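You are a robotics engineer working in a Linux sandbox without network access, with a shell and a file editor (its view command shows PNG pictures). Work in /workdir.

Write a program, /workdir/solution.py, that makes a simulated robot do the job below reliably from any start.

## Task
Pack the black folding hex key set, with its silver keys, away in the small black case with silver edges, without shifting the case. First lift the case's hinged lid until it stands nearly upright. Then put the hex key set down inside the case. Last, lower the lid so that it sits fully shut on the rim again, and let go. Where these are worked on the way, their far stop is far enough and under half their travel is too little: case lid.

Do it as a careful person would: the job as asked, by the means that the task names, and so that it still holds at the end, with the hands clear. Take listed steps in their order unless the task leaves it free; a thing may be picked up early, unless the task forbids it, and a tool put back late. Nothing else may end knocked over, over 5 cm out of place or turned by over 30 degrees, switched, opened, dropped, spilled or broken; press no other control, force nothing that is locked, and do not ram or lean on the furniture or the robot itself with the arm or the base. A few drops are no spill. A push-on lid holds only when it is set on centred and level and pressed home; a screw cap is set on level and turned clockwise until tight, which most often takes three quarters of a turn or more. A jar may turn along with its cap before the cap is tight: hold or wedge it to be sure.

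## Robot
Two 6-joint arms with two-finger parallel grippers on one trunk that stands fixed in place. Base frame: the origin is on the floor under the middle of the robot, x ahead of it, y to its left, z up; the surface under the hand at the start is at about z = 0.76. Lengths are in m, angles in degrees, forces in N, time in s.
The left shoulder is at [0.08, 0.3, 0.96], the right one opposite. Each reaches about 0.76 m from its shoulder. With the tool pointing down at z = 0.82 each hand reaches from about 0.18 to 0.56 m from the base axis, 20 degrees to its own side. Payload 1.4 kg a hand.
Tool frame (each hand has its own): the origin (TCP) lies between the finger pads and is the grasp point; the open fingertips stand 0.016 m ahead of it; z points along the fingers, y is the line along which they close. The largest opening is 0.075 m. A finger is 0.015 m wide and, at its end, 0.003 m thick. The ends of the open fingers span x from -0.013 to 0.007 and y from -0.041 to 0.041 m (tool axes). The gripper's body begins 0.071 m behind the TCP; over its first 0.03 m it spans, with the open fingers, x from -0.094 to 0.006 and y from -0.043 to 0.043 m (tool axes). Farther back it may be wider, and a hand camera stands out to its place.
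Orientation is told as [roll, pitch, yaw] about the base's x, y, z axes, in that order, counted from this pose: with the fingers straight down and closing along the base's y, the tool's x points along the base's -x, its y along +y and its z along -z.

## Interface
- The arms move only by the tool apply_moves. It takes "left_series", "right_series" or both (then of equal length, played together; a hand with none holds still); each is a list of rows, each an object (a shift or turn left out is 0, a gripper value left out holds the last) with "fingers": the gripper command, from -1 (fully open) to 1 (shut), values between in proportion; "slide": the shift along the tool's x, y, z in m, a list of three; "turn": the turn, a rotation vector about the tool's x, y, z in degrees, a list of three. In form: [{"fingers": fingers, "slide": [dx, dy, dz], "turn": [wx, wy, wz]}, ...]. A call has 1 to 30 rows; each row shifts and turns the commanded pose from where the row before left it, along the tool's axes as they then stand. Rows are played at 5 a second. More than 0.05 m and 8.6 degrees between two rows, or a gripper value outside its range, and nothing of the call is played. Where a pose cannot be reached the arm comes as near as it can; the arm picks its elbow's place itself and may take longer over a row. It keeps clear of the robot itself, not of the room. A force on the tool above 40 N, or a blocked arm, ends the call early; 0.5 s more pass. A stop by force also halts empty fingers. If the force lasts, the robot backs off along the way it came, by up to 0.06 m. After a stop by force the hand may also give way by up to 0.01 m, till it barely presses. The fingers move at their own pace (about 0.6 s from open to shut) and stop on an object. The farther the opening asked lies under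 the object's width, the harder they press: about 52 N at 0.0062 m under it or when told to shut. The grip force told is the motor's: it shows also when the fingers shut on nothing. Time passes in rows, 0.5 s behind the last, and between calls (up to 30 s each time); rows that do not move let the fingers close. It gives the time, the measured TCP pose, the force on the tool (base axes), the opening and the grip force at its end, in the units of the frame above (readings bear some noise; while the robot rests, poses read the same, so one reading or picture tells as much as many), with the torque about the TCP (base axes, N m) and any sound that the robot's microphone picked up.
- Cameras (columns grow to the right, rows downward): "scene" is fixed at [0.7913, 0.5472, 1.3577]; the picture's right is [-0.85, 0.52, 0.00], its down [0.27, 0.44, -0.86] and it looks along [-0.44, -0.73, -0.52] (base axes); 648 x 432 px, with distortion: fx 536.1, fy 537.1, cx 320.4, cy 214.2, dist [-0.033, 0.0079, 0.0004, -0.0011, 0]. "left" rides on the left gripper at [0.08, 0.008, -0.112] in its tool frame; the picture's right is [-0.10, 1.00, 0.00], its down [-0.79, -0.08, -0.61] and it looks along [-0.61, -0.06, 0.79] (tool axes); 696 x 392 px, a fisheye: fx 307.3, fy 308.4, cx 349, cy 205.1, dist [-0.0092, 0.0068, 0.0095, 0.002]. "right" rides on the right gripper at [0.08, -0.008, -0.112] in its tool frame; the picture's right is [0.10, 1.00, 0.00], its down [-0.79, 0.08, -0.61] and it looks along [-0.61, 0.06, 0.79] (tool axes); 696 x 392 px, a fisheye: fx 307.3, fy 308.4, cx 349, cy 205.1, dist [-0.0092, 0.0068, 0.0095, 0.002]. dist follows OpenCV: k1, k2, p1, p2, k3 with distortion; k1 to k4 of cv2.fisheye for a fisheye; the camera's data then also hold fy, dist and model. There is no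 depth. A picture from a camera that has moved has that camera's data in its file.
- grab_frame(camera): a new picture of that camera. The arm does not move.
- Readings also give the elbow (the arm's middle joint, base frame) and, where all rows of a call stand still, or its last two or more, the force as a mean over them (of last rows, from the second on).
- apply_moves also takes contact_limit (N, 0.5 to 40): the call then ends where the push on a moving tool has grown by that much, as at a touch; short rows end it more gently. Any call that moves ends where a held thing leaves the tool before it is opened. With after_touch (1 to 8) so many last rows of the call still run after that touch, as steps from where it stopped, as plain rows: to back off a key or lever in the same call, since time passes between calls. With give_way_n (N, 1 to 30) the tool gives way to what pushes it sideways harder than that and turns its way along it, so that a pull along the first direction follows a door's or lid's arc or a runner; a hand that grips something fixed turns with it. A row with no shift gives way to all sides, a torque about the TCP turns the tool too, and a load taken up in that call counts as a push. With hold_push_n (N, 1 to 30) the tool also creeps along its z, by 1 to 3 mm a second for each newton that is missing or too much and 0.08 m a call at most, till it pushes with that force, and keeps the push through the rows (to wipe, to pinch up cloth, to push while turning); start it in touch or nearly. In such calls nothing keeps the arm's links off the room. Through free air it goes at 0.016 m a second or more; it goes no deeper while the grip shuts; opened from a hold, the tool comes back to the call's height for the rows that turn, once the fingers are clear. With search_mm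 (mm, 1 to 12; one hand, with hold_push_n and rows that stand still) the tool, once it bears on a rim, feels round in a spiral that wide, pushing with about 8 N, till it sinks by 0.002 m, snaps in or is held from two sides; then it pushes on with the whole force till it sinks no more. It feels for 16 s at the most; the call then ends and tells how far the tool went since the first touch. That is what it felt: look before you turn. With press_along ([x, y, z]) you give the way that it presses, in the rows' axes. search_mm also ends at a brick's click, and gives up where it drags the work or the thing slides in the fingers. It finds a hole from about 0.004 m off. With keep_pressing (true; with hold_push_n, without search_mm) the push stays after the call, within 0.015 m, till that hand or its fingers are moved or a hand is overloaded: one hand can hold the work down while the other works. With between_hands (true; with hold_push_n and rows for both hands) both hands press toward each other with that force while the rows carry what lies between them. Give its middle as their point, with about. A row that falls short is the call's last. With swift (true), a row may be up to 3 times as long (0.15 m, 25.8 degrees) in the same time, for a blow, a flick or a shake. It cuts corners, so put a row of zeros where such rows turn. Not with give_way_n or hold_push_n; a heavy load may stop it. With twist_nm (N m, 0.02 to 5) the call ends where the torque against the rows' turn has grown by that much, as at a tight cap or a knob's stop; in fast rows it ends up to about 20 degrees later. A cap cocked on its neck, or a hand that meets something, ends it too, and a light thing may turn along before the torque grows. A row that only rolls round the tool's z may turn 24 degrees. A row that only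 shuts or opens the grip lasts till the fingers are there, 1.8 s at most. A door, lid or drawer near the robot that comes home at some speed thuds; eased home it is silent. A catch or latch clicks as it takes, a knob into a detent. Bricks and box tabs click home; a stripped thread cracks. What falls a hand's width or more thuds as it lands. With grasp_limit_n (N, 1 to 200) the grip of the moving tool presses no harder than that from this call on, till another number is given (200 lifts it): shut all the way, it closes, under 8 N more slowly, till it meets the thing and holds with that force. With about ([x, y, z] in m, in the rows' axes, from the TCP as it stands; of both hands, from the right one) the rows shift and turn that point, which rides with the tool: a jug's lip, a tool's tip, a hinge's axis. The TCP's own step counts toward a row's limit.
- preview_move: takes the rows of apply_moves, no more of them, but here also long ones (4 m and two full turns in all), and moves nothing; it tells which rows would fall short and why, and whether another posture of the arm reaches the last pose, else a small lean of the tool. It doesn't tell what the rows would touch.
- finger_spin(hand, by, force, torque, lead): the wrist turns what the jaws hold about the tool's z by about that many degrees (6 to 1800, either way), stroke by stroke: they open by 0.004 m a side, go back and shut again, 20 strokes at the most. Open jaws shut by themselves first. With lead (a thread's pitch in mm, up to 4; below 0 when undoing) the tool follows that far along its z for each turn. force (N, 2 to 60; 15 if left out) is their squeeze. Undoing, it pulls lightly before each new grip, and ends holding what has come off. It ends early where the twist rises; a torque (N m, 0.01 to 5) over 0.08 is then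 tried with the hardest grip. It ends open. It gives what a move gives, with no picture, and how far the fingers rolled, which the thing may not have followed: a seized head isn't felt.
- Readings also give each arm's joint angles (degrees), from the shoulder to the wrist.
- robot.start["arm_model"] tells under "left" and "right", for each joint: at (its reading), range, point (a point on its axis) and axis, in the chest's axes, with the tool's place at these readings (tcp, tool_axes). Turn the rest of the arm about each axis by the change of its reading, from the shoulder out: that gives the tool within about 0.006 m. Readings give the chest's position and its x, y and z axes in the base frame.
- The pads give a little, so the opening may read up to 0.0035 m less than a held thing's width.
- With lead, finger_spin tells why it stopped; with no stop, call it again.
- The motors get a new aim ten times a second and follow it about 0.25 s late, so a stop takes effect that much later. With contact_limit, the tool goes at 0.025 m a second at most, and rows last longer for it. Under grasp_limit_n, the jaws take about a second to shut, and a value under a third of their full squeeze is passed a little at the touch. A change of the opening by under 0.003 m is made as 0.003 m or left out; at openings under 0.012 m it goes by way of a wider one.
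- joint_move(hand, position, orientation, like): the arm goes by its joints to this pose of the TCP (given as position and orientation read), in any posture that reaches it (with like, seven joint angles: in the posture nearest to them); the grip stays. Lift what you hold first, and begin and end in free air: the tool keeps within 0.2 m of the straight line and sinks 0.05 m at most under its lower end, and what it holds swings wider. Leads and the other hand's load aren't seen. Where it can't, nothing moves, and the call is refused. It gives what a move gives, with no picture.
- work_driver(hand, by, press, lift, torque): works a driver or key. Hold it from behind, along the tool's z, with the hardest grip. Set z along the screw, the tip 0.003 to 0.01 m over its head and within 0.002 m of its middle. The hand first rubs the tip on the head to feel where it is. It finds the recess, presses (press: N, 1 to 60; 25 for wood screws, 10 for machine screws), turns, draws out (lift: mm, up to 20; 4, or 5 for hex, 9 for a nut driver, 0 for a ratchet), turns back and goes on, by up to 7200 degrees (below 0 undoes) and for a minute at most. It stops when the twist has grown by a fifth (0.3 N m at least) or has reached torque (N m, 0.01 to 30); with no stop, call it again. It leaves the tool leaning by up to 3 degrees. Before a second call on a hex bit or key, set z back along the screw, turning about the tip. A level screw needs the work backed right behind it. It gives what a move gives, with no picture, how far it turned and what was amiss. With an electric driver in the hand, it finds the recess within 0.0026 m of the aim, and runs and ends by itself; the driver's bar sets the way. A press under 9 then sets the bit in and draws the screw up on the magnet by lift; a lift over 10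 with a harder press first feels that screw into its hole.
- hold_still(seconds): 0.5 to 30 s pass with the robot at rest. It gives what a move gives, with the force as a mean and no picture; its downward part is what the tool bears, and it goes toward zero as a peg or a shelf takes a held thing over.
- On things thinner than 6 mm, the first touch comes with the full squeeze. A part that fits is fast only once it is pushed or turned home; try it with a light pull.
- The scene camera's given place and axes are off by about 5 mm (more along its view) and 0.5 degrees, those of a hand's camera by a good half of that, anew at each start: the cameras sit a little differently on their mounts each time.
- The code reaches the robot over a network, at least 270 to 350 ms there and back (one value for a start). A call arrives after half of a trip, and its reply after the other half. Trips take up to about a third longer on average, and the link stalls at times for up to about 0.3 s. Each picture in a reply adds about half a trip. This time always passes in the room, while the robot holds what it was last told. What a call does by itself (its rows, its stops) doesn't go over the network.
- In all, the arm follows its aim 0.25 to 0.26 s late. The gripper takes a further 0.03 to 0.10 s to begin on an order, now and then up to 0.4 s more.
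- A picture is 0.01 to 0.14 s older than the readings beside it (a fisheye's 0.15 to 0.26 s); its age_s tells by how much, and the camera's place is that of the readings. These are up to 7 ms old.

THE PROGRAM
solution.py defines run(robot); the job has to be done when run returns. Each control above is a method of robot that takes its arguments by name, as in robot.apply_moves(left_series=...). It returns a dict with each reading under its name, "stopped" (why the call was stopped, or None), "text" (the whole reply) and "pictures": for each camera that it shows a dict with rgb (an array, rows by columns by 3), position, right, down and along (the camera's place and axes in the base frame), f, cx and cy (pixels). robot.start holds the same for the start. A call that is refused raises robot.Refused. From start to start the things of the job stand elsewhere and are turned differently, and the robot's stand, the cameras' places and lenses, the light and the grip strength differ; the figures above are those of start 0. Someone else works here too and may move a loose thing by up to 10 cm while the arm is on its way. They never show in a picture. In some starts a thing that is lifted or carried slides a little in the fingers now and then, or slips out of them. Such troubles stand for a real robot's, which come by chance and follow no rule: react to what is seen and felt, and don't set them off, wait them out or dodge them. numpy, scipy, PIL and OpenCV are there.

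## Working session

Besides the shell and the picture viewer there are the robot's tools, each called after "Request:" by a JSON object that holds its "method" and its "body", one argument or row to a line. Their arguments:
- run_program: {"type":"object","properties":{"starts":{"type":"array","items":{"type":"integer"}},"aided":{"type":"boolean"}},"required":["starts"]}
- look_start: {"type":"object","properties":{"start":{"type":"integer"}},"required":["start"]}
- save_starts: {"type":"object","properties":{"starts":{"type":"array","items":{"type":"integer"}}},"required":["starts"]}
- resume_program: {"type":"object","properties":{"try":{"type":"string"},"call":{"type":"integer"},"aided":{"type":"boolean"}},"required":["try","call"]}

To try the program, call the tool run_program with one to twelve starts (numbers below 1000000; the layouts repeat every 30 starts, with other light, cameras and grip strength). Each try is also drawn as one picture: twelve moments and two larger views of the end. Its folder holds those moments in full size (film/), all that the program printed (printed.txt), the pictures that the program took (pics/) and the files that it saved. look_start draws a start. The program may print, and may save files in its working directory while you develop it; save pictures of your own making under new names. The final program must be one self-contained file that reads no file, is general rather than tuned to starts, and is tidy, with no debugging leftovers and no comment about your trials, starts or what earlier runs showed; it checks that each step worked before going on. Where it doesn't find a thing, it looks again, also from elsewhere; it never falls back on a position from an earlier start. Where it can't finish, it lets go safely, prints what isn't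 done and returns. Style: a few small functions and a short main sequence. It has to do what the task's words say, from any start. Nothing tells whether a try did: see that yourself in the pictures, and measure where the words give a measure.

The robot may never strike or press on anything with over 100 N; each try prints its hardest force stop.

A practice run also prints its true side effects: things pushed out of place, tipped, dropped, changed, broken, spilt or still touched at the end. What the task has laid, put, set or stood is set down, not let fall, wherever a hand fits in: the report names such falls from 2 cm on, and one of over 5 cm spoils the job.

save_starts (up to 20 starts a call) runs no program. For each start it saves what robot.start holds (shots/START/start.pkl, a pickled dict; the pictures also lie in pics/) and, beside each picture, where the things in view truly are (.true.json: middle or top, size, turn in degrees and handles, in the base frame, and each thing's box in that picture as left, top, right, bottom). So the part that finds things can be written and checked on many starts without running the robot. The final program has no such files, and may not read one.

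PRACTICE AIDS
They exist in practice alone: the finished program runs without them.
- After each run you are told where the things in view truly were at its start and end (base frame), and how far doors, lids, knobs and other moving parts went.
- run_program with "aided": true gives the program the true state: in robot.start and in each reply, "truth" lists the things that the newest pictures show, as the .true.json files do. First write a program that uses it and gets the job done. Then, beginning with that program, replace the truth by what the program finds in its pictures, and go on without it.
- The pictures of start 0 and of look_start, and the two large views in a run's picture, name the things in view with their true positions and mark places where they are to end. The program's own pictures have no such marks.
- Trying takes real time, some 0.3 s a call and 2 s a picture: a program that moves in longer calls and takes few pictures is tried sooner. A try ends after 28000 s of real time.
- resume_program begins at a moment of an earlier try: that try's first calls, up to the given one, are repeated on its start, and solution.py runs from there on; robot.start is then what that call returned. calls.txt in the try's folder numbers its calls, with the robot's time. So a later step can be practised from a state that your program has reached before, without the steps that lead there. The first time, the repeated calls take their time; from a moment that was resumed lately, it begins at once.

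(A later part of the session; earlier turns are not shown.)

```bash
cd /workdir; wc -l dev/p*.py dev/d1.py; cat dev/p1.py
```

```text
  327 dev/p1.py
  216 dev/p2.py
  263 dev/p3.py
  275 dev/p4.py
  107 dev/d1.py
 1188 total
"""Opens the small case, sets the hex key set down inside it and shuts the lid.

Things are found by fitting edge models to the pictures. Each contact is planned for the hand that reaches it best,
measured again with that hand's camera just before the touch, and checked afterwards.
"""
import cv2
import numpy as np
from numpy.linalg import inv, norm
from scipy.linalg import eigvalsh
from scipy.ndimage import distance_transform_edt, map_coordinates
from scipy.spatial import ConvexHull
from scipy.spatial.transform import Rotation

X, Y, Z = np.eye(3)
TABLE, CLUTTER = 0.76, 0.83
RANDOM = np.random.default_rng(0)


class Setback(Exception):
    """One attempt at a step went wrong; the step can be tried again."""


# ---------------------------------------------------------------- geometry

def unit(v):
    return v / (norm(v, axis=-1, keepdims=True) + 1e-12)


def rot(axis, degrees=1.0):
    v = np.asarray(axis, float) * np.asarray(degrees, float)[..., None]
    return Rotation.from_rotvec(v.reshape(-1, 3), degrees=True).as_matrix().reshape(v.shape + (3,))


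def turn_of(R):
    return Rotation.from_matrix(R).as_rotvec(degrees=True)


def frame(R=np.eye(3), p=(0, 0, 0)):
    R, p = np.asarray(R), np.asarray(p)
    T = np.zeros(np.broadcast_shapes(R.shape[:-2], p.shape[:-1]) + (4, 4))
    T[..., :3, :3], T[..., :3, 3], T[..., 3, 3] = R, p, 1
    return T


def shift(p):
    return frame(p=p)


def about(R, point):
    return frame(R, point - R @ point)


def place(T, points):
    return points @ np.swapaxes(T[..., :3, :3], -1, -2) + T[..., None, :3, 3]


def grid(*axes):
    return np.stack(np.meshgrid(*axes, indexing='ij'), -1).reshape(-1, len(axes)).astype(float)


def over(value):
    return np.maximum(value, 0)


def on_top(points):
    return (np.abs(points[..., :2] - [0.525, 0]) < [0.325, 0.45]).all(-1)


def cheapest(cost, low, high, count):
    """The numbers between low and high with the least cost: random samples, then ever closer ones round the best."""
    low, high = np.array(low, float), np.array(high, float)
    x = RANDOM.uniform(low, high, (count, len(low)))
    for spread in (0.1, 0.06, 0.04, 0.02, 0.01, 0.005, 0):
        costs = np.concatenate([cost(part) for part in np.array_split(x, len(x) // 2000 + 1)])
        best = x[costs.argsort()[:count // 100]]
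        noise = RANDOM.normal(0, spread, (20 * len(best), len(low))) * (high - low)
        x = np.r_[best, np.clip(np.repeat(best, 20, 0) + noise, low, high)]
    return costs.min(), best[0]


def around(x, low, high):
    """Narrow bounds round the numbers x, within the wide ones."""
    reach = 0.04 * np.subtract(high, low)
    return np.maximum(x - reach, low), np.minimum(x + reach, high)


# ---------------------------------------------------------------- edge models in pictures

AIR, BLACK, METAL, GREY, HIDDEN = range(5)


class Solid:
    """A convex part: its bounding planes, and points and directions along its edges."""

    def __init__(self, look, *corners):
        corners = np.concatenate(corners)
        self.look, self.planes = look, np.unique(ConvexHull(corners).equations.round(6), axis=0)
        on = np.abs(corners @ self.planes[:, :3].T + self.planes[:, 3]) < 1e-5
        points, along = [], []
        for i, j in zip(*np.nonzero(np.triu(on.astype(int) @ on.T >= 2, 1))):
            edge = corners[j] - corners[i]
            n = int(norm(edge) / 0.004) + 1
            points += [corners[i] + edge * (k + 0.5) / n for k in range(n)]
            along += [unit(edge)] * n
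        self.points, self.along = np.array(points), np.array(along)

    def hit(self, origin, rays):
        """How far along each ray the part is met (9 where it is missed), and how squarely."""
        slope = rays @ self.planes[:, :3].T + 1e-12
        t = -(self.planes[:, :3] @ origin + self.planes[:, 3]) / slope
        enter, leave = np.where(slope < 0, t, 0), np.where(slope > 0, t, 9).min(1)
        face = np.arange(len(rays)), enter.argmax(1)
        return np.where(enter[face] < leave, enter[face], 9), -slope[face] / norm(rays, axis=1)


class Picture:
    """A picture as two planes: red, in which black parts stand out, and red less blue, in which grey ones do."""

    def __init__(self, data):
        self.data = data
        self.pose = frame(np.stack([data[k] for k in ('right', 'down', 'along')], 1), data['position'])
        rgb = cv2.GaussianBlur(data['rgb'].astype(np.float32), (0, 0), 0.7)
        self.planes = red, warm = np.stack([rgb[..., 0], over(rgb[..., 0] - rgb[..., 2])])
        self.wood = ((warm > 0.25 * red) & (red > 0.5 * np.median(red))).astype(np.float32)

    @property
    def eye(self):
        return self.pose[:3, 3]

    def pixel(self, points):
        x, y, z = np.moveaxis((points - self.eye) @ self.pose[:3, :3], -1, 0)
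        c, r = self.data, np.hypot(x, y) + 1e-9
        if c['model'] == 'fisheye':
            a, terms = np.minimum(np.arctan2(r, z), 1.5), c['dist']
        else:
            a, terms = np.minimum(r / np.maximum(z, 1e-6), 1.5), c['dist'][:2]
        scale = a * np.polyval([*terms[::-1], 1], a * a) / r
        return np.stack([c['cx'] + c['f'] * x * scale, c['cy'] + c['fy'] * y * scale], -1)

    def inside(self, uv):
        c = self.data
        framed = ((uv > 3) & (uv < np.array(c['rgb'].shape[1::-1]) - 4)).all(-1)
        return framed & (np.hypot(uv[..., 0] - c['cx'], uv[..., 1] - c['cy']) < 1.08 * c['f'])

    def shows(self, marked, points):
        """Which points fall on marked pixels."""
        uv = self.pixel(points)
        return self.inside(uv) & (map_coordinates(marked, uv.T[::-1], order=0) > 0)

    def covered(self, points, scene):
        """Which points lie in or behind the solids of a scene."""
        rays = points - self.eye
        return np.any([rays[:, 0] > 9] + [s.hit(place(inv(T), self.eye)[0], rays @ T[:3, :3])[0] < 1 for solids, T in scene for s in solids], 0)

    def value(self, plane, uv, order=1):
        return map_coordinates(self.planes, np.broadcast_arrays(plane, uv[..., 1], uv[..., 0]), order=order, mode='nearest')


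class Outline:
    """The edges of a scene, a list of (solids, pose), that show in a picture as a step from dark to light.

    Black faces count unless they are seen so flat that they mirror; grey ones count against the wooden top.
    """

    def __init__(self, pic, scene, count=9999):
        parts = [(g, s, T, inv(T)) for g, (solids, T) in enumerate(scene) for s in solids]
        drawn = [part for part in parts if part[1].look != HIDDEN]
        group = np.concatenate([[g] * len(s.points) for g, s, _, _ in drawn])
        rays = np.concatenate([place(T, s.points) for _, s, T, _ in drawn]) - pic.eye
        along = np.concatenate([s.along @ T[:3, :3].T for _, s, T, _ in drawn])
        reach = norm(rays, axis=1)
        across = unit(np.cross(along, rays)) * reach[:, None] / pic.data['f']
        fan = np.concatenate([rays + k * across for k in (-1.7, -0.3, 0.3, 1.7, 0)])
        hits = np.array([s.hit(place(back, pic.eye)[0], fan @ back[:3, :3].T) for _, s, _, back in parts])
        first = hits[:, 0].argmin(0)
        (depth, square), first = hits[first, :, np.arange(len(fan))].T.reshape(2, 5, -1), first.reshape(5, -1)
        behind = pic.eye + rays * (TABLE - pic.eye[2]) / np.minimum(rays[:, 2:], -1e-6)
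        looks = np.where(depth < 9, np.array([s.look for _, s, _, _ in parts])[first], AIR)[:4]
        black = (looks[1:3] == BLACK).any(0)
        dark = looks == np.where(black, BLACK, GREY)
        shown = (dark[0] == dark[1]) & (dark[1] != dark[2]) & (dark[2] == dark[3])
        shown &= np.where(black, np.where(dark[1], square[0], square[3]) > 0.2, (looks == AIR).any(0) & on_top(behind))
        shown &= (looks != HIDDEN).all(0) & (depth[4] > 1 - 0.002 / reach) & pic.inside(pic.pixel(rays + pic.eye))
        shown &= shown.cumsum() % max(1, shown.sum() // count) == 0
        ends = pic.eye + np.stack([rays, rays + across * np.where(dark[1], 1, -1)[:, None]], 1)
        self.pic, self.plane, self.size = pic, np.where(black, 0, 1)[shown], shown.sum()
        self.local = [place(inv(T), ends[shown & (group == g)].reshape(-1, 3)) for g, (_, T) in enumerate(scene)]

    def pixels(self, scene):
        """Where the edges lie for other poses of the scene, and the way to their lighter side."""
        uv = self.pic.pixel(np.concatenate([place(T, p) for (_, T), p in zip(scene, self.local) if len(p)], -2))
        return uv[..., ::2, :], unit(uv[..., 1::2, :] - uv[..., ::2, :])

    def contrast(self, scene, *steps):
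        uv, normal = self.pixels(scene)
        dark, light = (np.stack([self.pic.value(self.plane, uv + side * k * normal, 0) for k in steps]) for side in (-1, 1))
        return (np.clip((light - dark) / (light + dark + 25), -0.2, 0.5) * self.pic.inside(uv)).mean((0, -1))

    def offsets(self, uv, normal, span):
        """For each edge point: how far along its normal the picture's step lies, and how clear it is."""
        t = np.arange(-span - 2, span + 2.1, 0.5)
        line = self.pic.value(self.plane[:, None], uv[:, None] + t[:, None] * normal[:, None])
        rise, level, t = line[:, 4:] - line[:, :-4], line[:, 4:] + line[:, :-4] + 25, t[3:-3]
        peak = (rise[:, 1:-1] >= rise[:, :-2]) & (rise[:, 1:-1] >= rise[:, 2:])
        clear = np.minimum(rise / level, 0.3)[:, 1:-1] / 0.3 * peak
        n, i = np.arange(len(uv)), (clear * np.exp(-0.7 * (t / span) ** 2)).argmax(1)
        a, b, c = rise[n, i], rise[n, i + 1], rise[n, i + 2]
        return t[i] + 0.25 * np.clip((a - c) / (a - 2 * b + c - 1e-6), -1, 1), np.clip(clear[n, i] * 2 - 0.4, 0, 1)


def fit(pic, model, prior, sigma, start, spans):
    """Adjusts the numbers of model(numbers) till its edges lie on the picture's. Gives a score and the numbers.

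    The score is the share of edges found; it is low unless they are found in both directions of the picture.
    """
    x, sigma = np.array(start, float), np.asarray(sigma, float)
    for span in spans:
        edges = Outline(pic, model(x))
        if edges.size < 20:
            return 0.0, x
        uv, normal = edges.pixels(model(x))
        offset, clear = edges.offsets(uv, normal, span)
        J = ((edges.pixels(model(x + 0.01 * np.diag(sigma)))[0] - uv) * normal).sum(-1).T * 100
        step, pull = np.zeros(len(x)), (prior - x) / np.where(sigma > 0, sigma, np.inf)
        for scale in (0.6, 0.4, 0.3, 0.3):
            w = 0.3 * clear / (1 + ((offset - J @ step) / (scale * span)) ** 2) ** 2
            step = np.linalg.solve(J.T * w @ J + np.eye(len(x)), J.T * w @ offset + pull)
        x += step * sigma
    found = clear * np.exp(-((offset - J @ step) / 1.5) ** 2)
    ways = normal.T * np.where(edges.plane, 0.4, 1)
    shares = eigvalsh(ways * found @ normal + 0.5 * np.eye(2), ways @ normal + np.eye(2))
    return float(np.sqrt(shares.prod())), x


def best_fit(pic, model, prior, sigma, starts, spans=(14, 10, 7, 5, 3, 2)):
    return max((fit(pic, model, prior, sigma, x, spans) for x in starts), key=lambda result: result[0])


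def peaks(scores, tries, apart, count):
    found = []
    for _ in range(count):
        found.append(tries[scores.argmax()])
        scores = np.where((np.abs(tries - found[-1]) < apart).all(1), -9, scores)
    return found


# ---------------------------------------------------------------- the things
# The case's x runs along the hinge, its y from the front to the hinge; both things have their origin under their middle.

RIM, LID_TOP, FLOOR = 0.09, 0.11, 0.004
HALF = np.array([0.0675, 0.0376])
HINGE = np.array([0, 0.038, RIM])
KEYS_MIDDLE = np.array([0, 0, 0.0095])


def strip(i, j, heights):
    corners = HALF + [(-0.009, 0.0001), (0.0001, -0.009), (0.0018, 0.0018)]
    return Solid(METAL, [(i * x, j * y, z) for x, y in corners for z in heights])


def slab(look, heights, wider=0.0):
    return Solid(look, grid(*np.outer(HALF + wider, [-1, 1]), heights))


def side_plate(s):
    outline = [(-0.046, 0.003), (-0.043, 0), (0.042, 0), (0.047, 0.005), (0.047, 0.0135), (0.042, 0.0185), (-0.043, 0.0185), (-0.046, 0.0155)]
    return Solid(BLACK, [(x, s * y, z) for x, z in outline for y in (0.0113, 0.0154)])


BODY = [slab(BLACK, (0, RIM + 0.0001))] + [strip(i, j, (0, RIM)) for i in (-1, 1) for j in (-1, 1)]
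LID = [slab(BLACK, (RIM - 0.0001, 0.105)), slab(METAL, (0.105, LID_TOP), 0.0003), slab(GREY, (LID_TOP, LID_TOP + 0.0001), 0.0003),
       Solid(GREY, grid((-0.05, -0.03), (-0.0415, -0.0377), (0.1, 0.1127))), strip(-1, -1, (RIM, 0.105)), strip(1, -1, (RIM, 0.105))]
KEYS = [side_plate(-1), side_plate(1), Solid(BLACK, grid((-0.0395, 0.0415), (-0.0144, 0.0144), (0, 0.0025))),
        Solid(METAL, grid([0.0434], (-0.0095, 0.0095), (0.006, 0.0173)), grid([-0.009], [0.0095], (0.0295, 0.0325)),
              grid([-0.029], [-0.0095], (0.02, 0.025)))]


def hinged(angle):
    return about(rot(-X, angle), HINGE)


def rolled(angle):
    """The hex key set as it lies when it is rolled about its long axis."""
    return shift(0.006 * np.abs(np.sin(np.radians(angle)))[..., None] * Z) @ about(rot(X, angle), KEYS_MIDDLE)


class Thing:
    """What is known of a thing. Its angle is that of the lid, or the roll of the hex key set."""

    def __init__(self, name, parts, size, height, angle_doubt):
        self.name, self.parts, self.size, self.height, self.angle_doubt = name, parts, size, height, angle_doubt
        self.place, self.yaw, self.angle, self.angles, self.may_be = None, 0.0, 0.0, [0], on_top

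    @property
    def pose(self):
        return frame(rot(Z, self.yaw), self.place)

    def model(self, error, mask):
        """The scene for the numbers: place (3), yaw, three from which error() makes the camera's error, angle."""
        return lambda x: self.parts(error(x[..., 4:7]) @ frame(rot(Z, x[..., 3]), x[..., :3]), x[..., 7]) + mask

    def search(self, pic, angle, doubt, mask):
        """Tries every place and yaw where the picture shows something black on the wooden top."""
        model, pitch, turn = self.model(lambda v: about(rot(v), pic.eye), mask), 0.003 + 0.025 * self.size, np.eye(8)[3]
        likely = cv2.erode(pic.planes[0], np.ones((int(self.size * 300),) * 2)) < 0.3 * np.median(pic.planes[0]) + 15
        likely &= cv2.blur(pic.wood, (int(self.size * 1000) + 30,) * 2) > 0.25

        def fitting(x):
            middles = x[:, :3] + 0.3 * self.size * Z
            return pic.shows(likely, middles) & ~pic.covered(middles, mask) & self.may_be(middles)

        spots = grid(np.arange(0.2, 0.85, pitch), np.arange(-0.45, 0.45, pitch), [TABLE], *[[0]] * 4, [angle])
        spots = spots[fitting(spots)]
        if not len(spots):
            return 0.0, None
        spots[:, 3] = np.degrees(np.arctan2(*(spots[:, :2] - pic.eye[:2]).T[::-1]))
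        middle = spots[norm(pic.pixel(spots[:, :3]) - [pic.data['cx'], 0.7 * pic.data['cy']], axis=1).argmin()]
        turns, scores = np.arange(0, 360, 9)[:, None] * turn, []
        for t in turns:
            edges = Outline(pic, model(middle + t), 40)
            scores.append(edges.contrast(model(spots + t), pitch * 550) if edges.size else np.zeros(len(spots)))
        starts = peaks(np.concatenate(scores), np.concatenate(spots + turns[:, None]), [0.02, 0.02, 1, 25, 1, 1, 1, 1], 12)
        sigma = [0.02, 0.02, 0.002, 15, doubt, doubt, doubt, self.angle_doubt * (angle > 0)]
        results = [fit(pic, model, x, sigma, x, (6, 4, 3, 2)) for s in starts for x in (s, s + 180 * turn)]
        return max(((score * fitting(x[None])[0], x) for score, x in results), key=lambda result: result[0])
```

```bash
cd /workdir; cat dev/p2.py
```

```text
# ---------------------------------------------------------------- the arms
# Joints are base, shoulder, elbow (0 when stretched), wrist pitch, wrist yaw and roll.

UPPER, FORE, LINK, HAND, OFFSET = 0.264, 0.2522, 0.074, 0.1663, 0.044
LOWEST, HIGHEST = np.array([[-100, -60, 12, -84, -84, -113], [100, 110, 140, 84, 84, 113]])
PARKED = np.array([0, -50, 116, 40, 0, 0.0])
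WIDE = 0.075
SEEN = 0.47  # the least score of a fit that is believed


def to_joints(root, T):
    """The joint angles for tool poses. Beyond the arm's reach the elbow's angle is negative."""
    x, z = T[..., :3, 0], T[..., :3, 2]
    w = T[..., :3, 3] - OFFSET * x - HAND * z - root
    out = unit(w * [1, 1, 0])
    pitch = np.arctan2(-z[..., 2], (z * out).sum(-1))
    r, h = (w * out).sum(-1) - LINK * np.cos(pitch) - 0.02, w[..., 2] + LINK * np.sin(pitch)
    stretch = (r * r + h * h - UPPER ** 2 - FORE ** 2) / (2 * UPPER * FORE)
    elbow = np.arccos(np.clip(stretch, -1, 1)) - over(stretch - 1)
    shoulder = np.arctan2(r, h) - np.arctan2(FORE * np.sin(elbow), UPPER + FORE * np.cos(elbow))
    down = -np.sin(pitch)[..., None] * out - np.cos(pitch)[..., None] * Z
    yaw = np.arcsin(np.clip((z * np.cross(Z, out)).sum(-1), -1, 1))
    roll = np.arctan2((x * np.cross(z, down)).sum(-1), (x * down).sum(-1))
    wrist = pitch - shoulder - elbow + np.radians(76.24)
    return np.degrees(np.stack([np.arctan2(w[..., 1], w[..., 0]), shoulder, elbow, wrist, yaw, roll], -1))


def to_pose(root, q):
    base, shoulder, elbow, pitch, yaw, roll = np.moveaxis(q, -1, 0)
    return (frame(rot(Z, base), root) @ frame(rot(Y, shoulder), 0.02 * X) @ frame(rot(Y, elbow), UPPER * Z)
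            @ frame(rot(Y, pitch + 13.76), FORE * Z) @ frame(rot(X, -yaw), LINK * Z) @ frame(rot(Z, roll)) @ shift([OFFSET, 0, HAND]))


def strain(q):
    """A cost that is small for easy postures, and 10 or more beyond the joints' limits or with the wrist at the stand."""
    wrist = UPPER * np.exp(1j * np.radians(q[..., 1])) + FORE * np.exp(1j * np.radians(q[..., 1] + q[..., 2]))
    at_stand = 100 * over(np.minimum(0.18 - wrist.imag * np.cos(np.radians(q[..., 0])), -wrist.real))
    beyond = (over(LOWEST - q) + over(q - HIGHEST)).sum(-1) + at_stand
    near = (over(1 - np.minimum(q - LOWEST, HIGHEST - q) / [9, 9, 25, 9, 9, 9]) ** 2).sum(-1)
    return near + 0.2 * (q[..., 4] / 90) ** 2 + 10 * (beyond > 0) + beyond


def stick(q):
    """By how many degrees friction holds each joint back; the shoulder's grows as the arm reaches out."""
    return np.array([0.19, 0.4 + 0.7 * abs(np.sin(np.radians(q[1]))), 0.42, 0.28, 0.3, 0.25])


def hand_points(gap):
    """Points on the fingers, the gripper's body, its motor and its camera, in the tool's frame."""
    fingers = [(x, s * (gap / 2 + np.interp(-z, [-0.016, 0.015, 0.052], [0.003, 0.007, 0.021])), z)
               for z in np.linspace(0.016, -0.062, 10) for x in np.linspace(0.007, z - 0.024, 2 + int((0.02 - z) / 0.025)) for s in (-1, 1)]
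    body = grid(np.linspace(-0.094, 0.006, 5), np.linspace(-0.043, 0.043, 5), (-0.071, -0.1))
    body = body[(np.abs(body[:, 0] + 0.044) > 0.04) | (np.abs(body[:, 1]) > 0.04)]
    motor = np.concatenate(rot(Z, np.arange(0, 360, 45))[:, None] @ grid([0.033], [0], (-0.125, -0.155, -0.19))[..., None])[..., 0] - OFFSET * X
    return np.r_[fingers, body, motor, grid((0.063, 0.105), (-0.025, 0.025), (-0.1, -0.145)), grid((0.02, 0.04), [0], [-0.12])]


FINGER_POINTS = 64  # so many of the hand's points lie on the fingers


def finger(s):
    tip = grid((0.0073, -0.0042), (-s * 0.0004, s * 0.0022), [0.0131])
    middle = grid((0.0078, -0.033), (s * 0.0008, s * 0.0069), [-0.015])
    return [Solid(BLACK, tip, middle), Solid(BLACK, middle, grid((0.0085, -0.075), (s * 0.0008, s * 0.0216), [-0.052]))]


FINGERS = {s: finger(s) for s in (-1, 1)}
FINGER_MASKS = {s: [Solid(HIDDEN, grid((0.01, -0.012), (-s * 0.003, s * 0.006), [0.018]), grid((0.01, -0.09), (-s * 0.003, s * 0.024), (-0.052, -0.07)))]
                for s in (-1, 1)}
BODY_MASK = [Solid(HIDDEN, grid((-0.1, 0.012), (-0.07, 0.07), (-0.2, -0.045)))]
KEYS_MASK = [Solid(HIDDEN, grid((-0.051, 0.051), (-0.019, 0.019), (-0.003, 0.03)))]
KEYS_POINTS = np.r_[grid(np.linspace(-0.046, 0.046, 9), (-0.0155, 0.0155), (0, 0.019)), [(-0.009, 0.01, 0.033), (-0.03, -0.01, 0.026)]]


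class Hand:
    """One arm. It keeps what its camera has shown of its errors: the camera's mount and the wrist joints' offsets."""

    def __init__(self, robot, name):
        self.robot, self.name, self.side = robot, name, 1 if name == 'left' else -1
        self.root = np.array(robot.start['chest position']) + [0.06, 0.3 * self.side, 0]
        self.signs, self.zeros = np.array([-self.side, 1, 1, 1, self.side, -self.side]), np.array([0, 0, 13.76, 0, 90, 0])
        self.note(robot.start)
        self.aim, self.bias = self.read, 0  # the commanded joint angles, and what they must lie off the wanted ones
        self.offsets, self.looked_from = np.zeros(6), None
        self.mount = inv(self.pose()) @ Picture(robot.start['pictures'][name]).pose
        self.given_mount, self.mount_score = self.mount, 0.4
        self.load, self.rest = None, None  # while the hex key set is held: its pose in the tool's frame, and the tool's to lay it down
        self.way_out = []  # the poses through which it draws back from its present work

    def note(self, reply):
        self.read = (np.delete(reply[self.name + '_joint angles'], 2) - self.zeros) * self.signs
        self.gap = reply[self.name + '_finger_gap']

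    def pose(self, q=None):
        return to_pose(self.root, (self.read if q is None else q) + self.offsets)

    def joints(self, T):
        return to_joints(self.root, T) - self.offsets

    def points(self):
        own = hand_points(self.gap)
        return own if self.load is None else np.r_[own, place(self.load, KEYS_POINTS)]

    def check(self, reply):
        self.note(reply)
        if reply['stopped'] or 'short by' in reply['text']:
            self.aim, self.bias = self.read, 0
            raise Setback(reply['stopped'] or 'the arm fell short')

    def play(self, rows, **options):
        for i in range(0, len(rows), 30):
            self.check(self.robot.apply_moves(**{self.name + '_series': rows[i:i + 30]}, **options))

    def grip(self, gap, force=200):
        if abs(gap - self.gap) > 0.002:
            self.play([{'fingers': 1 - 2 * gap / WIDE}], grasp_limit_n=force)

    def jump(self, q):
        """Goes by the robot's own joint move, which also makes the commanded pose known exactly; else by rows."""
        T = to_pose(self.root, q)
        angles = Rotation.from_matrix(T[:3, :3] @ rot(Y, 180)).as_euler('xyz', degrees=True)
        like = np.insert(q * self.signs + self.zeros, 2, 0)
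        try:
            self.check(self.robot.joint_move(hand=self.name, position=T[:3, 3].tolist(), orientation=angles.tolist(), like=like.tolist()))
            self.aim, self.bias = q, 0
        except self.robot.Refused:
            self.follow([q], 0.02)

    def follow(self, path, pace):
        """Moves through these joint angles, commanding each joint ahead by what its friction holds it back."""
        aims, last, way, rows = [self.aim], self.read, 0, []
        for q in path:
            way = np.clip(way + (q - last) / 0.2, -1, 1)
            count = int(max(norm((self.pose(q) - self.pose(last))[:3, 3]) / pace, norm(q - last) / (200 * pace))) + 1
            aims += list(np.linspace(last, q, count + 1)[1:] + way * stick(q) + self.bias)
            last = q
        poses = to_pose(self.root, np.array(aims))
        for step in inv(poses[:-1]) @ poses[1:]:
            turn = turn_of(step[:3, :3])
            count = int(max(norm(step[:3, 3]) / 0.049, norm(turn) / 8.5)) + 1
            rows += [{'slide': (step[:3, 3] @ rot(turn, k / count) / count).tolist(), 'turn': (turn / count).tolist()} for k in range(count)]
        self.play(rows)
        self.aim, self.bias = aims[-1], np.clip(self.bias + 0.6 * (last - self.read), -2, 2)

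    def move(self, T, pace=0.006, tries=1):
        """Moves straight to a pose; with more tries, corrects what is left."""
        for _ in range(tries):
            now = self.pose()
            share = np.linspace(0, 1, int(norm((T - now)[:3, 3]) / 0.02) + 2)[1:]
            poses = frame(rot(turn_of(T[:3, :3] @ now[:3, :3].T), share) @ now[:3, :3], now[:3, 3] + np.outer(share, (T - now)[:3, 3]))
            self.follow(np.clip(self.joints(poses), LOWEST - 2, HIGHEST + 2), pace)
            if norm((T - self.pose())[:3, 3]) < 0.0017:
                return

    def picture(self):
        """A picture with the camera's pose corrected. Open fingers in it show how the camera sits on its mount."""
        pic = Picture(self.robot.grab_frame(camera=self.name)['pictures'][self.name])

        def fingers(x):
            T = pic.pose @ inv(self.given_mount) @ shift(x)
            return [(FINGERS[s], T @ shift(s * WIDE / 2 * Y)) for s in (-1, 1)] + [(BODY_MASK, T)]

        if self.gap > WIDE - 0.002:
            score, x = fit(pic, fingers, np.zeros(3), [0.003] * 3, np.zeros(3), (14, 10, 7, 5, 3, 2))
            if score > self.mount_score:
                self.mount_score, self.mount = score, shift(-x) @ self.given_mount
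        pic.pose = self.pose() @ self.mount
        return pic

    def mask(self, with_load=True):
        T = self.pose()
        own = [(FINGER_MASKS[s], T @ shift(s * self.gap / 2 * Y)) for s in (-1, 1)] + [(BODY_MASK, T)]
        return own + ([(KEYS_MASK, T @ self.load)] if with_load and self.load is not None else [])

    def look(self, thing, doubt, angles, others=()):
        """Measures a thing that lies about where it is thought to; gives the fit's score, None if it is out of view."""
        pic, wrist, play = self.picture(), np.eye(6)[3:], np.array([1.8, 1.5, 4])
        if self.looked_from is not None:
            change = min(norm(self.read - self.looked_from) / 80, 1)
            doubt, play = doubt + 0.002 * change, np.full(3, 0.5 + change)
        model = thing.model(lambda v: self.pose() @ inv(self.pose(self.read + v @ wrist)), self.mask() + list(others))
        ray = thing.place + thing.height * Z - pic.eye
        side, steps = unit(np.cross(ray, pic.pose[:3, 1])), np.linspace(-3, 3, 37) * (doubt + norm(ray) * play[2] / 100)
        moves = grid(steps, steps, [-play[2], 0, play[2]]) @ [np.r_[side, [0] * 5], np.r_[np.cross(unit(ray), side), [0] * 5], np.eye(8)[6]]
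        results = []
        for angle in angles:
            prior = np.r_[thing.place, thing.yaw, 0, 0, 0, angle]
            edges = Outline(pic, model(prior), 80)
            if edges.size >= 30:
                starts = peaks(edges.contrast(model(prior + moves), 3, 8), prior + moves, [doubt] * 3 + [99] * 5, 3)
                sigma = [doubt, doubt, min(doubt, 0.008), 100 * doubt + 0.5, *play, 80 * doubt * thing.angle_doubt * (len(angles) > 1 or angle > 0)]
                results.append(best_fit(pic, model, prior, sigma, starts))
        if not results:
            return None
        score, x = max(results, key=lambda result: result[0] - 0.001 * min(abs(result[1][7] - thing.angle), 50))
        if score > SEEN:
            thing.place, thing.yaw, thing.angle = x[:3], x[3], x[7]
            self.offsets, self.looked_from = self.offsets + x[4:7] @ wrist, self.read
        return score

    def look_at_load(self):
        """Measures how the hex key set sits between the fingers."""
        pic, T, mask = self.picture(), self.pose(), self.mask(with_load=False)

        def load(x):
            return shift(x[..., :3]) @ about(rot(x[..., 3:]), 0.007 * Z) @ self.load

        def model(x):
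            return [(KEYS, T @ load(x))] + mask

        starts = grid((-0.006, 0, 0.006), [0], [0], [0], (-24, -12, 0, 12, 24), [0])
        score, x = best_fit(pic, model, np.zeros(6), [0.006, 0.0007, 0.004, 1.5, 12, 1], starts)
        if score > 0.35:
            self.load = load(x)
```

```bash
cd /workdir; cat dev/p3.py
```

```text
# ---------------------------------------------------------------- plans

OPEN, SHUT = 86.0, -3.0
PINCH_GAP, PICK_GAP, RELEASE_GAP = 0.034, 0.05, 0.039
HOVER, RAISED = shift(0.015 * Z), shift(0.045 * Z)
GRASPS = np.array([[-0.037, -55, -1, -22], [0.037, 55, 1, 22]])
PLACINGS = np.array([[-90, -52, -180, -0.03, -0.02], [270, 52, 180, 0.03, 0.02]])
NO_PLAN = 10


def clearance(case, points, angle):
    """How far points are from the case and its lid; negative inside them."""
    gaps = []
    for T, low, high in ((case.pose, 0, RIM), (case.pose @ hinged(angle), RIM, LID_TOP)):
        d = np.abs(place(inv(T), points) - (low + high) / 2 * Z) - [*HALF, (high - low) / 2]
        gaps.append(norm(over(d), axis=-1) + np.minimum(d.max(-1), 0))
    return np.minimum(*gaps)


def lift_needed(case, points, margin, outside):
    """How far points, in the open case's frame, must be raised to be reached straight from above with this margin."""
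    u, v = np.abs(points[..., 0]) - HALF[0], points[..., 1]
    wall = np.maximum(u, np.abs(v) - HALF[1])
    level = np.where(wall < -0.004 - margin, FLOOR, np.where(wall < 0.002 + margin, RIM + margin, outside))
    lid = (u < 0.002 + margin) & (v > HINGE[1] - 0.08 * np.cos(np.radians(case.angle)) - margin) & (v < 0.06 + margin)
    return (np.where(lid, 0.172 + margin, level) - points[..., 2]).max(-1)


def over_case(case, points, margin):
    return (np.abs(place(inv(case.pose), points)[..., :2]) < HALF + margin).all(-1)


def stand_gap(points):
    return np.maximum(points[..., 0] - 0.215, points[..., 2] - 0.905)


def room(case, points):
    """How far points are from all that a travelling hand must keep clear of."""
    return np.minimum.reduce([clearance(case, points, case.angle), points[..., 2] - CLUTTER, stand_gap(points)])


def lowness(points):
    """A cost for hand points that come down among the other things on the top, or near the robot's stand."""
    lowest = points[..., 2].min(-1)
    return 20 * over(CLUTTER + 0.01 - lowest) + 2000 * over(TABLE + 0.02 - lowest) + 2000 * over(-stand_gap(points).min(-1))


def pointing(hand, target, heading, pitch, roll):
    """Tool axes for a heading that is counted from the line from the arm's base to the target."""
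    way = target - hand.root
    return rot(Z, np.degrees(np.arctan2(way[1], way[0])) + heading) @ rot(Y, 90 + pitch) @ rot(Z, roll)


def plan_path(hand, goal, case):
    """Joint angles that lead to the goal through free air: the arm is raised on the way as little as will do."""
    lifts = grid((0, 4, 8, 12, 17, 23, 30, 40), (0, 0.7, 1.2, -0.5))
    raised = lifts[:, :1] * (np.outer(lifts[:, 1], [0, 0, 1, 0, 0, 0]) - [0, 1, 0, 0, 0, 0])
    corners = [hand.read + 0 * raised, hand.read + raised, goal + raised, goal + 0 * raised]
    paths = np.concatenate([np.linspace(a, b, n, axis=1) for a, b, n in zip(corners, corners[1:], (12, 30, 12))], 1)
    at = place(hand.pose(paths), hand.points())
    free = room(case, at)
    wanted = np.minimum(*(free[:, [i]] + 0.5 * norm(at - at[:, [i]], axis=-1) for i in (0, -1))).clip(max=0.035)
    best = (1000 * over(wanted - free - 0.002).max((1, 2)) + 5 * strain(paths[:, 11:-11]).max(1) + lifts[:, 0] / 4).argmin()
    return [corner[best] for corner in corners[1:]] if best else [goal]


def plan_view(hand, thing, case, near):
    """Joint angles, close to those near, from which the hand's camera has the whole thing in view, beside what it holds."""
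    middle, points = thing.place + (thing.height + 0.0003 * thing.angle * (thing is case)) * Z, hand.points()
    best = 0.16 + thing.size * 0.75 + 0.0005 * thing.angle * (thing is case)

    def pose(x):
        R = pointing(hand, middle, *x[..., :3].T)
        sight = unit(np.sign(x[..., 4:]) * (hand.load is not None) * 0.55 * Y + [-0.29, 0, 0.96])
        return frame(R, middle - (R @ (hand.mount[:3, 3] + x[..., 3:4] * sight)[..., None])[..., 0])

    def cost(x):
        q, at = hand.joints(pose(x)), place(pose(x), points)
        square_on = np.abs(unit(place(pose(x), hand.mount[:3, 3])[:, 0] - middle) @ (case.pose @ hinged(case.angle))[:3, 2]) * (thing is case)
        poor = 15 * (x[:, 3] - best) + (over(55 - x[:, 1]) / 20) ** 2 + 15 * over(square_on - 0.8)
        return strain(q) + 300 * over(0.04 - room(case, at).min(-1)) + poor + (norm(q - near, axis=1) / 70) ** 2

    return hand.joints(pose(cheapest(cost, [-60, 25, -100, best, -1], [60, 88, 100, best + 0.15, 1], 2000)[1]))


class LidWork:
    """A way to turn the lid: a point of the fingertips stays on a point of the lid, while the hand turns by a share of the lid's angle.

    The fingers pinch the tab from its sides; or, shut, they hook the tab from below, lift the lid's underside or push its top.
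    The numbers are the hand's heading, pitch and roll, that share, which corner of the fingertips touches and where.
    """
    RANGES = {'pinch': ([-8, -88, 0, -0.5, -1, 0], [8, 88, 0, 1, 1, 0]),
              'hook': ([-85, -5, -113, -0.3, -1, 0], [85, 60, 113, 0.7, 1, 0]),
              'lift': ([-85, -15, -113, -0.3, -1, -0.062], [85, 85, 113, 0.7, 1, 0.062]),
              'push': ([-85, 0, -113, -0.3, -1, -0.058], [85, 90, 113, 0.7, 1, 0.058])}
    SPOTS = {'pinch': [-0.04, -0.04, 0.1105], 'hook': [-0.04, -0.04, 0.097], 'lift': [0, -0.025, 0.088], 'push': [0, -0.024, 0.113]}
    OUTWARD = {'pinch': [0, -0.5, 0.7], 'hook': [0, -1, -0.2], 'lift': [0, -1, -0.3], 'push': [0, 0, 1.5]}

    def __init__(self, kind, hand, case, start, goal):
        self.kind, self.hand, self.case, self.start, self.goal = kind, hand, case, start, goal
        self.gap = PINCH_GAP if kind == 'pinch' else 0
        self.cost, self.numbers = cheapest(self.costs, *self.RANGES[kind], 1000)
        self.numbers[4] = np.copysign(1, self.numbers[4])

    def adjust(self):
        """Fits the plan to the newest measure of the case."""
        self.start = self.case.angle
        self.cost, self.numbers = cheapest(self.costs, *around(self.numbers, *self.RANGES[self.kind]), 300)

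    def contact(self, x):
        """The tool's axes at the start and the point of the fingertips."""
        if self.kind == 'pinch':
            R = rot(Z, self.case.yaw + x[..., 0]) @ rot(X, x[..., 1]) @ rot(Y, 180) @ rot(Z, np.where(x[..., 4] < 0, -90, 90))
            return R, np.array([0.0045, 0, 0.013])
        return pointing(self.hand, self.case.place, *x[..., :3].T), np.where(x[..., 4:5] < 0, [-0.0055, 0, 0.0135], [0.0045, 0, 0.0135])

    def pose(self, angle, away=0.0, x=None):
        """The tool's pose at an angle of the lid, drawn back from the contact by a distance.

        A pinched tab is led a little outside its arc: pushing it toward the hinge would tip the light case.
        """
        x = self.numbers if x is None else x
        (R, tip), lid = self.contact(x), self.case.pose @ hinged(angle)
        R = rot(-lid[:3, 0], x[..., 3] * (angle - self.start)) @ R
        slack = 0.004 * np.sin(np.radians(angle)) * min(abs(angle - self.start) / 6, 1) * (self.kind == 'pinch')
        spot = place(lid, self.SPOTS[self.kind] + x[..., 5:] * X - slack * Y).reshape(x.shape[:-1] + (3,))
        back = unit(lid[:3, :3] @ self.OUTWARD[self.kind] - R[..., 2])
        return frame(R, spot - (R @ tip[..., None])[..., 0] + away * back)

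    def progress(self):
        """The lid's angle that goes with where the hand is."""
        angles = np.arange(-6, 95.0)
        return angles[np.argmin([norm((self.pose(a) - self.hand.pose())[:3, 3]) for a in angles])]

    def costs(self, x):
        points, first, last = hand_points(self.gap), over(self.start), over(self.goal)
        wanted = np.minimum(0.12 * norm(points - self.contact(x)[1][..., None, :], axis=-1) - 0.004, 0.008)
        costs = []
        for angle, away in [(first, 0.04), (first, 0.02), (last, 0.035)] + [(a, 0) for a in np.linspace(first, last, 5)]:
            T = self.pose(angle, away, x)
            at, axes = place(T, points), (self.case.pose @ hinged(angle))[:3, :3].T @ T[:, :3, :3]
            clash = over(wanted - clearance(self.case, at, angle)).max(-1)
            costs.append(strain(self.hand.joints(T)) + lowness(at) + 2000 * clash + self.awkward(axes, x))
        return np.max(costs, 0) + 0.5 * np.mean(costs, 0) + 0.3 * x[:, 3] ** 2 + 0.3 * (x[:, 5] / 0.05) ** 2

    def awkward(self, axes, x):
        """How badly the tool's axes, given in the lid's frame, suit the contact."""
        if self.kind == 'pinch':
            corner = unit(axes[:, :, 0] + axes[:, :, 2]) @ unit(Y - Z)
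            return 1 + 3 * (self.goal > 60) + 1.2 * (1 - corner) ** 2 + 100 * over(0.1 - corner) + 0.5 * (x[:, 0] / 8) ** 2
        if self.kind == 'hook':
            return 2 + 10 * over(-axes[:, 2, 2] - 0.1) ** 2 + 10 * over(-axes[:, 2, 0] - 0.1) ** 2 + 3 * over(0.6 - axes[:, 1, 2])
        return 2 * over(0.6 - axes[:, 2, 2] * (1 if self.kind == 'lift' else -1)) ** 2


def plan_lid(hands, case, goal, tried):
    """The first stroke of the easiest way to turn the lid to the goal in one or two; ways tried again and again give place."""
    def strokes(start, end):
        suits = {'pinch': end > 20, 'hook': start < end < 60, 'lift': 15 < start < end, 'push': end < start}
        return [LidWork(kind, hand, case, start, end) for kind in suits if suits[kind] for hand in hands]

    half = 0.55 * goal + 0.45 * case.angle
    rest = min(work.cost for work in strokes(half, goal)) + 0.5
    works = [work for work in strokes(case.angle, goal) + strokes(case.angle, half) if work.cost < NO_PLAN]
    if not works:
        raise Setback('the lid is out of reach')
    return min(works, key=lambda work: work.cost + rest * (work.goal != goal) + over(tried.count((work.kind, work.hand)) - 1))


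def grasp(x):
    """The tool in the hex key set's frame, for: the place along the set, the tilt toward an end and which way round."""
    R = rot(Y, 180 + x[..., 1]) @ rot(Z, np.where(x[..., 2] < 0, 180, 0))
    return frame(R, x[..., :1] * X + 0.0135 * Z - R @ [-0.001, 0, 0.007])


def pick_pose(lying, roll, x):
    """The tool for a grasp of the set that lies so; a fourth number leans it sideways."""
    lift = 0.022 * np.abs(np.sin(np.radians(x[..., 3:4]))) + place(rolled(roll), KEYS_MIDDLE)[0, 2] - KEYS_MIDDLE[2]
    return lying @ shift(lift * Z) @ about(rot(X, x[..., 3]), KEYS_MIDDLE) @ grasp(x)


def held(roll, x):
    """The pose of the hex key set in the tool's frame, once the fingers have shut on it."""
    return inv(grasp(x)) @ about(rot(X, roll), KEYS_MIDDLE)


def pick_cost(hand, case, lying, roll, x):
    T = pick_pose(lying, roll, x)
    at = place(T, hand_points(PICK_GAP))
    blocked, heights = over(lift_needed(case, place(inv(case.pose), at), 0.008, -1)), at[..., 2] - lying[..., 2:3, 3]
    body = heights[:, FINGER_POINTS:].min(-1)
    sunk = over(-heights.min(-1)) + 0.03 * over(0.035 - body) + over(0.012 - body)
    reach = np.maximum(strain(hand.joints(T)), strain(hand.joints(RAISED @ T)))
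    return reach + 10 * (blocked > 0) + 100 * blocked + 2000 * sunk + (x[..., 3] / 20) ** 2 + 0.2 * (x[..., 0] / 0.036) ** 2


def placing(case, load, x):
    """The tool when the set is as deep in the case as it gets, the tool over the rim before that, and what it costs.

    The numbers are the set's heading, slope and roll, and where its middle is in the case. It must come to lie flat:
    so it is neither askew, nor left leaning on a wall, nor tipped on end over a finger that lies under it.
    """
    lying = frame(rot(Z, x[:, 0]) @ rot(Y, x[:, 1]) @ rot(X, x[:, 2]), x[:, 3:5] @ [X, Y]) @ shift(-KEYS_MIDDLE)
    T = lying @ inv(load)
    keys, own = place(lying, KEYS_POINTS), place(T, hand_points(RELEASE_GAP))
    tight, easy = (np.maximum(lift_needed(case, keys, m + 0.001, 0.2), lift_needed(case, own, m, 0.04)) for m in (0.003, 0.007))
    lowest, askew = keys[np.arange(len(x)), keys[..., 2].argmin(1)], np.abs(np.sin(np.radians(x[:, 0])))
    fall, free_fall = tight - FLOOR - 0.01, tight + lowest[:, 2] - FLOOR
    space = HALF[0] - 0.004 + lowest[:, 0] * np.sign(lying[:, 0, 0] * x[:, 1])
    leaning = over(np.abs(x[:, 1]) - 30) * (0.6 * over(0.08 - space) + 5 * over(free_fall - 0.03)) + 8 * over(askew - 0.15) + 60 * over(askew - 0.33)
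    tipping = np.clip(tight + T[:, 2, 3] - 0.07, 0, 0.02) * over(np.abs(T[:, 2, 1]) - 0.3) * np.abs(inv(load)[..., 0, 3])
    cost = 60 * fall + 40 * free_fall + 400 * over(fall - 0.04) + 25 * np.minimum(easy - tight, 0.04) + leaning + 1e5 * tipping
    down, above = (case.pose @ shift(lift[:, None] * Z) @ T for lift in (tight, np.maximum(tight, RIM + 0.012 - lowest[:, 2])))
    return down, above, cost + 0.4 * (x[:, 2] / 90) ** 2 + lowness(place(down, hand_points(RELEASE_GAP)[FINGER_POINTS:]))


def placing_cost(hand, case, load, x):
    down, above, cost = placing(case, load, x)
    return cost + np.maximum(strain(hand.joints(down)), strain(hand.joints(HOVER @ above)))


def best_hand(hands, cost, *bounds):
    """The least cost(hand, numbers), its numbers and its hand."""
    return min(((*cheapest(lambda x: cost(hand, x), *bounds), hand) for hand in hands), key=lambda plan: plan[0])


def plan_pick(hands, keys, case):
    """The cost, the numbers and the hand of the grasp from which the set can best be put into the case."""
    def cost(hand, x):
        return pick_cost(hand, case, keys.pose, keys.angle, x) + placing_cost(hand, case, held(keys.angle, x), x[:, 4:])

    return best_hand(hands, cost, *np.c_[GRASPS, PLACINGS], 40000)


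def free_space(pic, keys):
    """A function that gives how far points of the top are from anything but its bare wood and the hex key set."""
    cells = grid(np.arange(200) * 0.004, np.arange(200) * 0.004 - 0.4, [TABLE])
    red, warm = pic.planes
    plain = cv2.erode(red, np.ones((2, 2))) > 0.72 * cv2.medianBlur(red.astype(np.uint8), 21)
    usual = np.quantile(warm, 0.97)
    own = pic.covered(cells, [(KEYS_MASK, keys.pose @ shift(0.005 * k)) for k in (X, -X, Y, -Y)])
    space = 0.004 * distance_transform_edt((pic.shows(pic.wood * plain * (warm > 0.5 * usual), cells) | own).reshape(200, 200))
    return lambda points: map_coordinates(space, np.moveaxis((points - cells[0])[..., :2] / 0.004, -1, 0), order=1)


def plan_regrasp(hands, keys, case, pic):
    """How to lay the set on a bare place from which it is best put into the case: the whole cost, the hand, the grasp and the place."""
    space = free_space(pic, keys)

    def lying(x):
        return frame(rot(Z, x[..., 6]), keys.place + x[..., 4:6] @ [X, Y])

    def packing(hand, x):
        return placing_cost(hand, case, held(keys.angle, x), x[:, 4:])

    def moving(hand, x):
        free = space(place(lying(x), KEYS_POINTS)).min(-1)
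        there = pick_cost(hand, case, lying(x), keys.angle, x[:, :4] * [1, 1, 1, 0]) + pick_cost(second, case, lying(x), keys.angle, wanted)
        return pick_cost(hand, case, keys.pose, keys.angle, x) + there + 1000 * over(0.04 - free) + 30 * over(0.07 - free) + 5 * norm(x[:, 4:6], axis=1)

    last_cost, wanted, second = best_hand(hands, packing, *np.c_[GRASPS * [1, 0.6, 1, 0], PLACINGS], 40000)
    first_cost, x, first = best_hand(hands, moving, *np.c_[GRASPS, np.outer([-1, 1], [0.25, 0.4, 180])], 30000)
    return first_cost + last_cost, first, x, lying(x)
```

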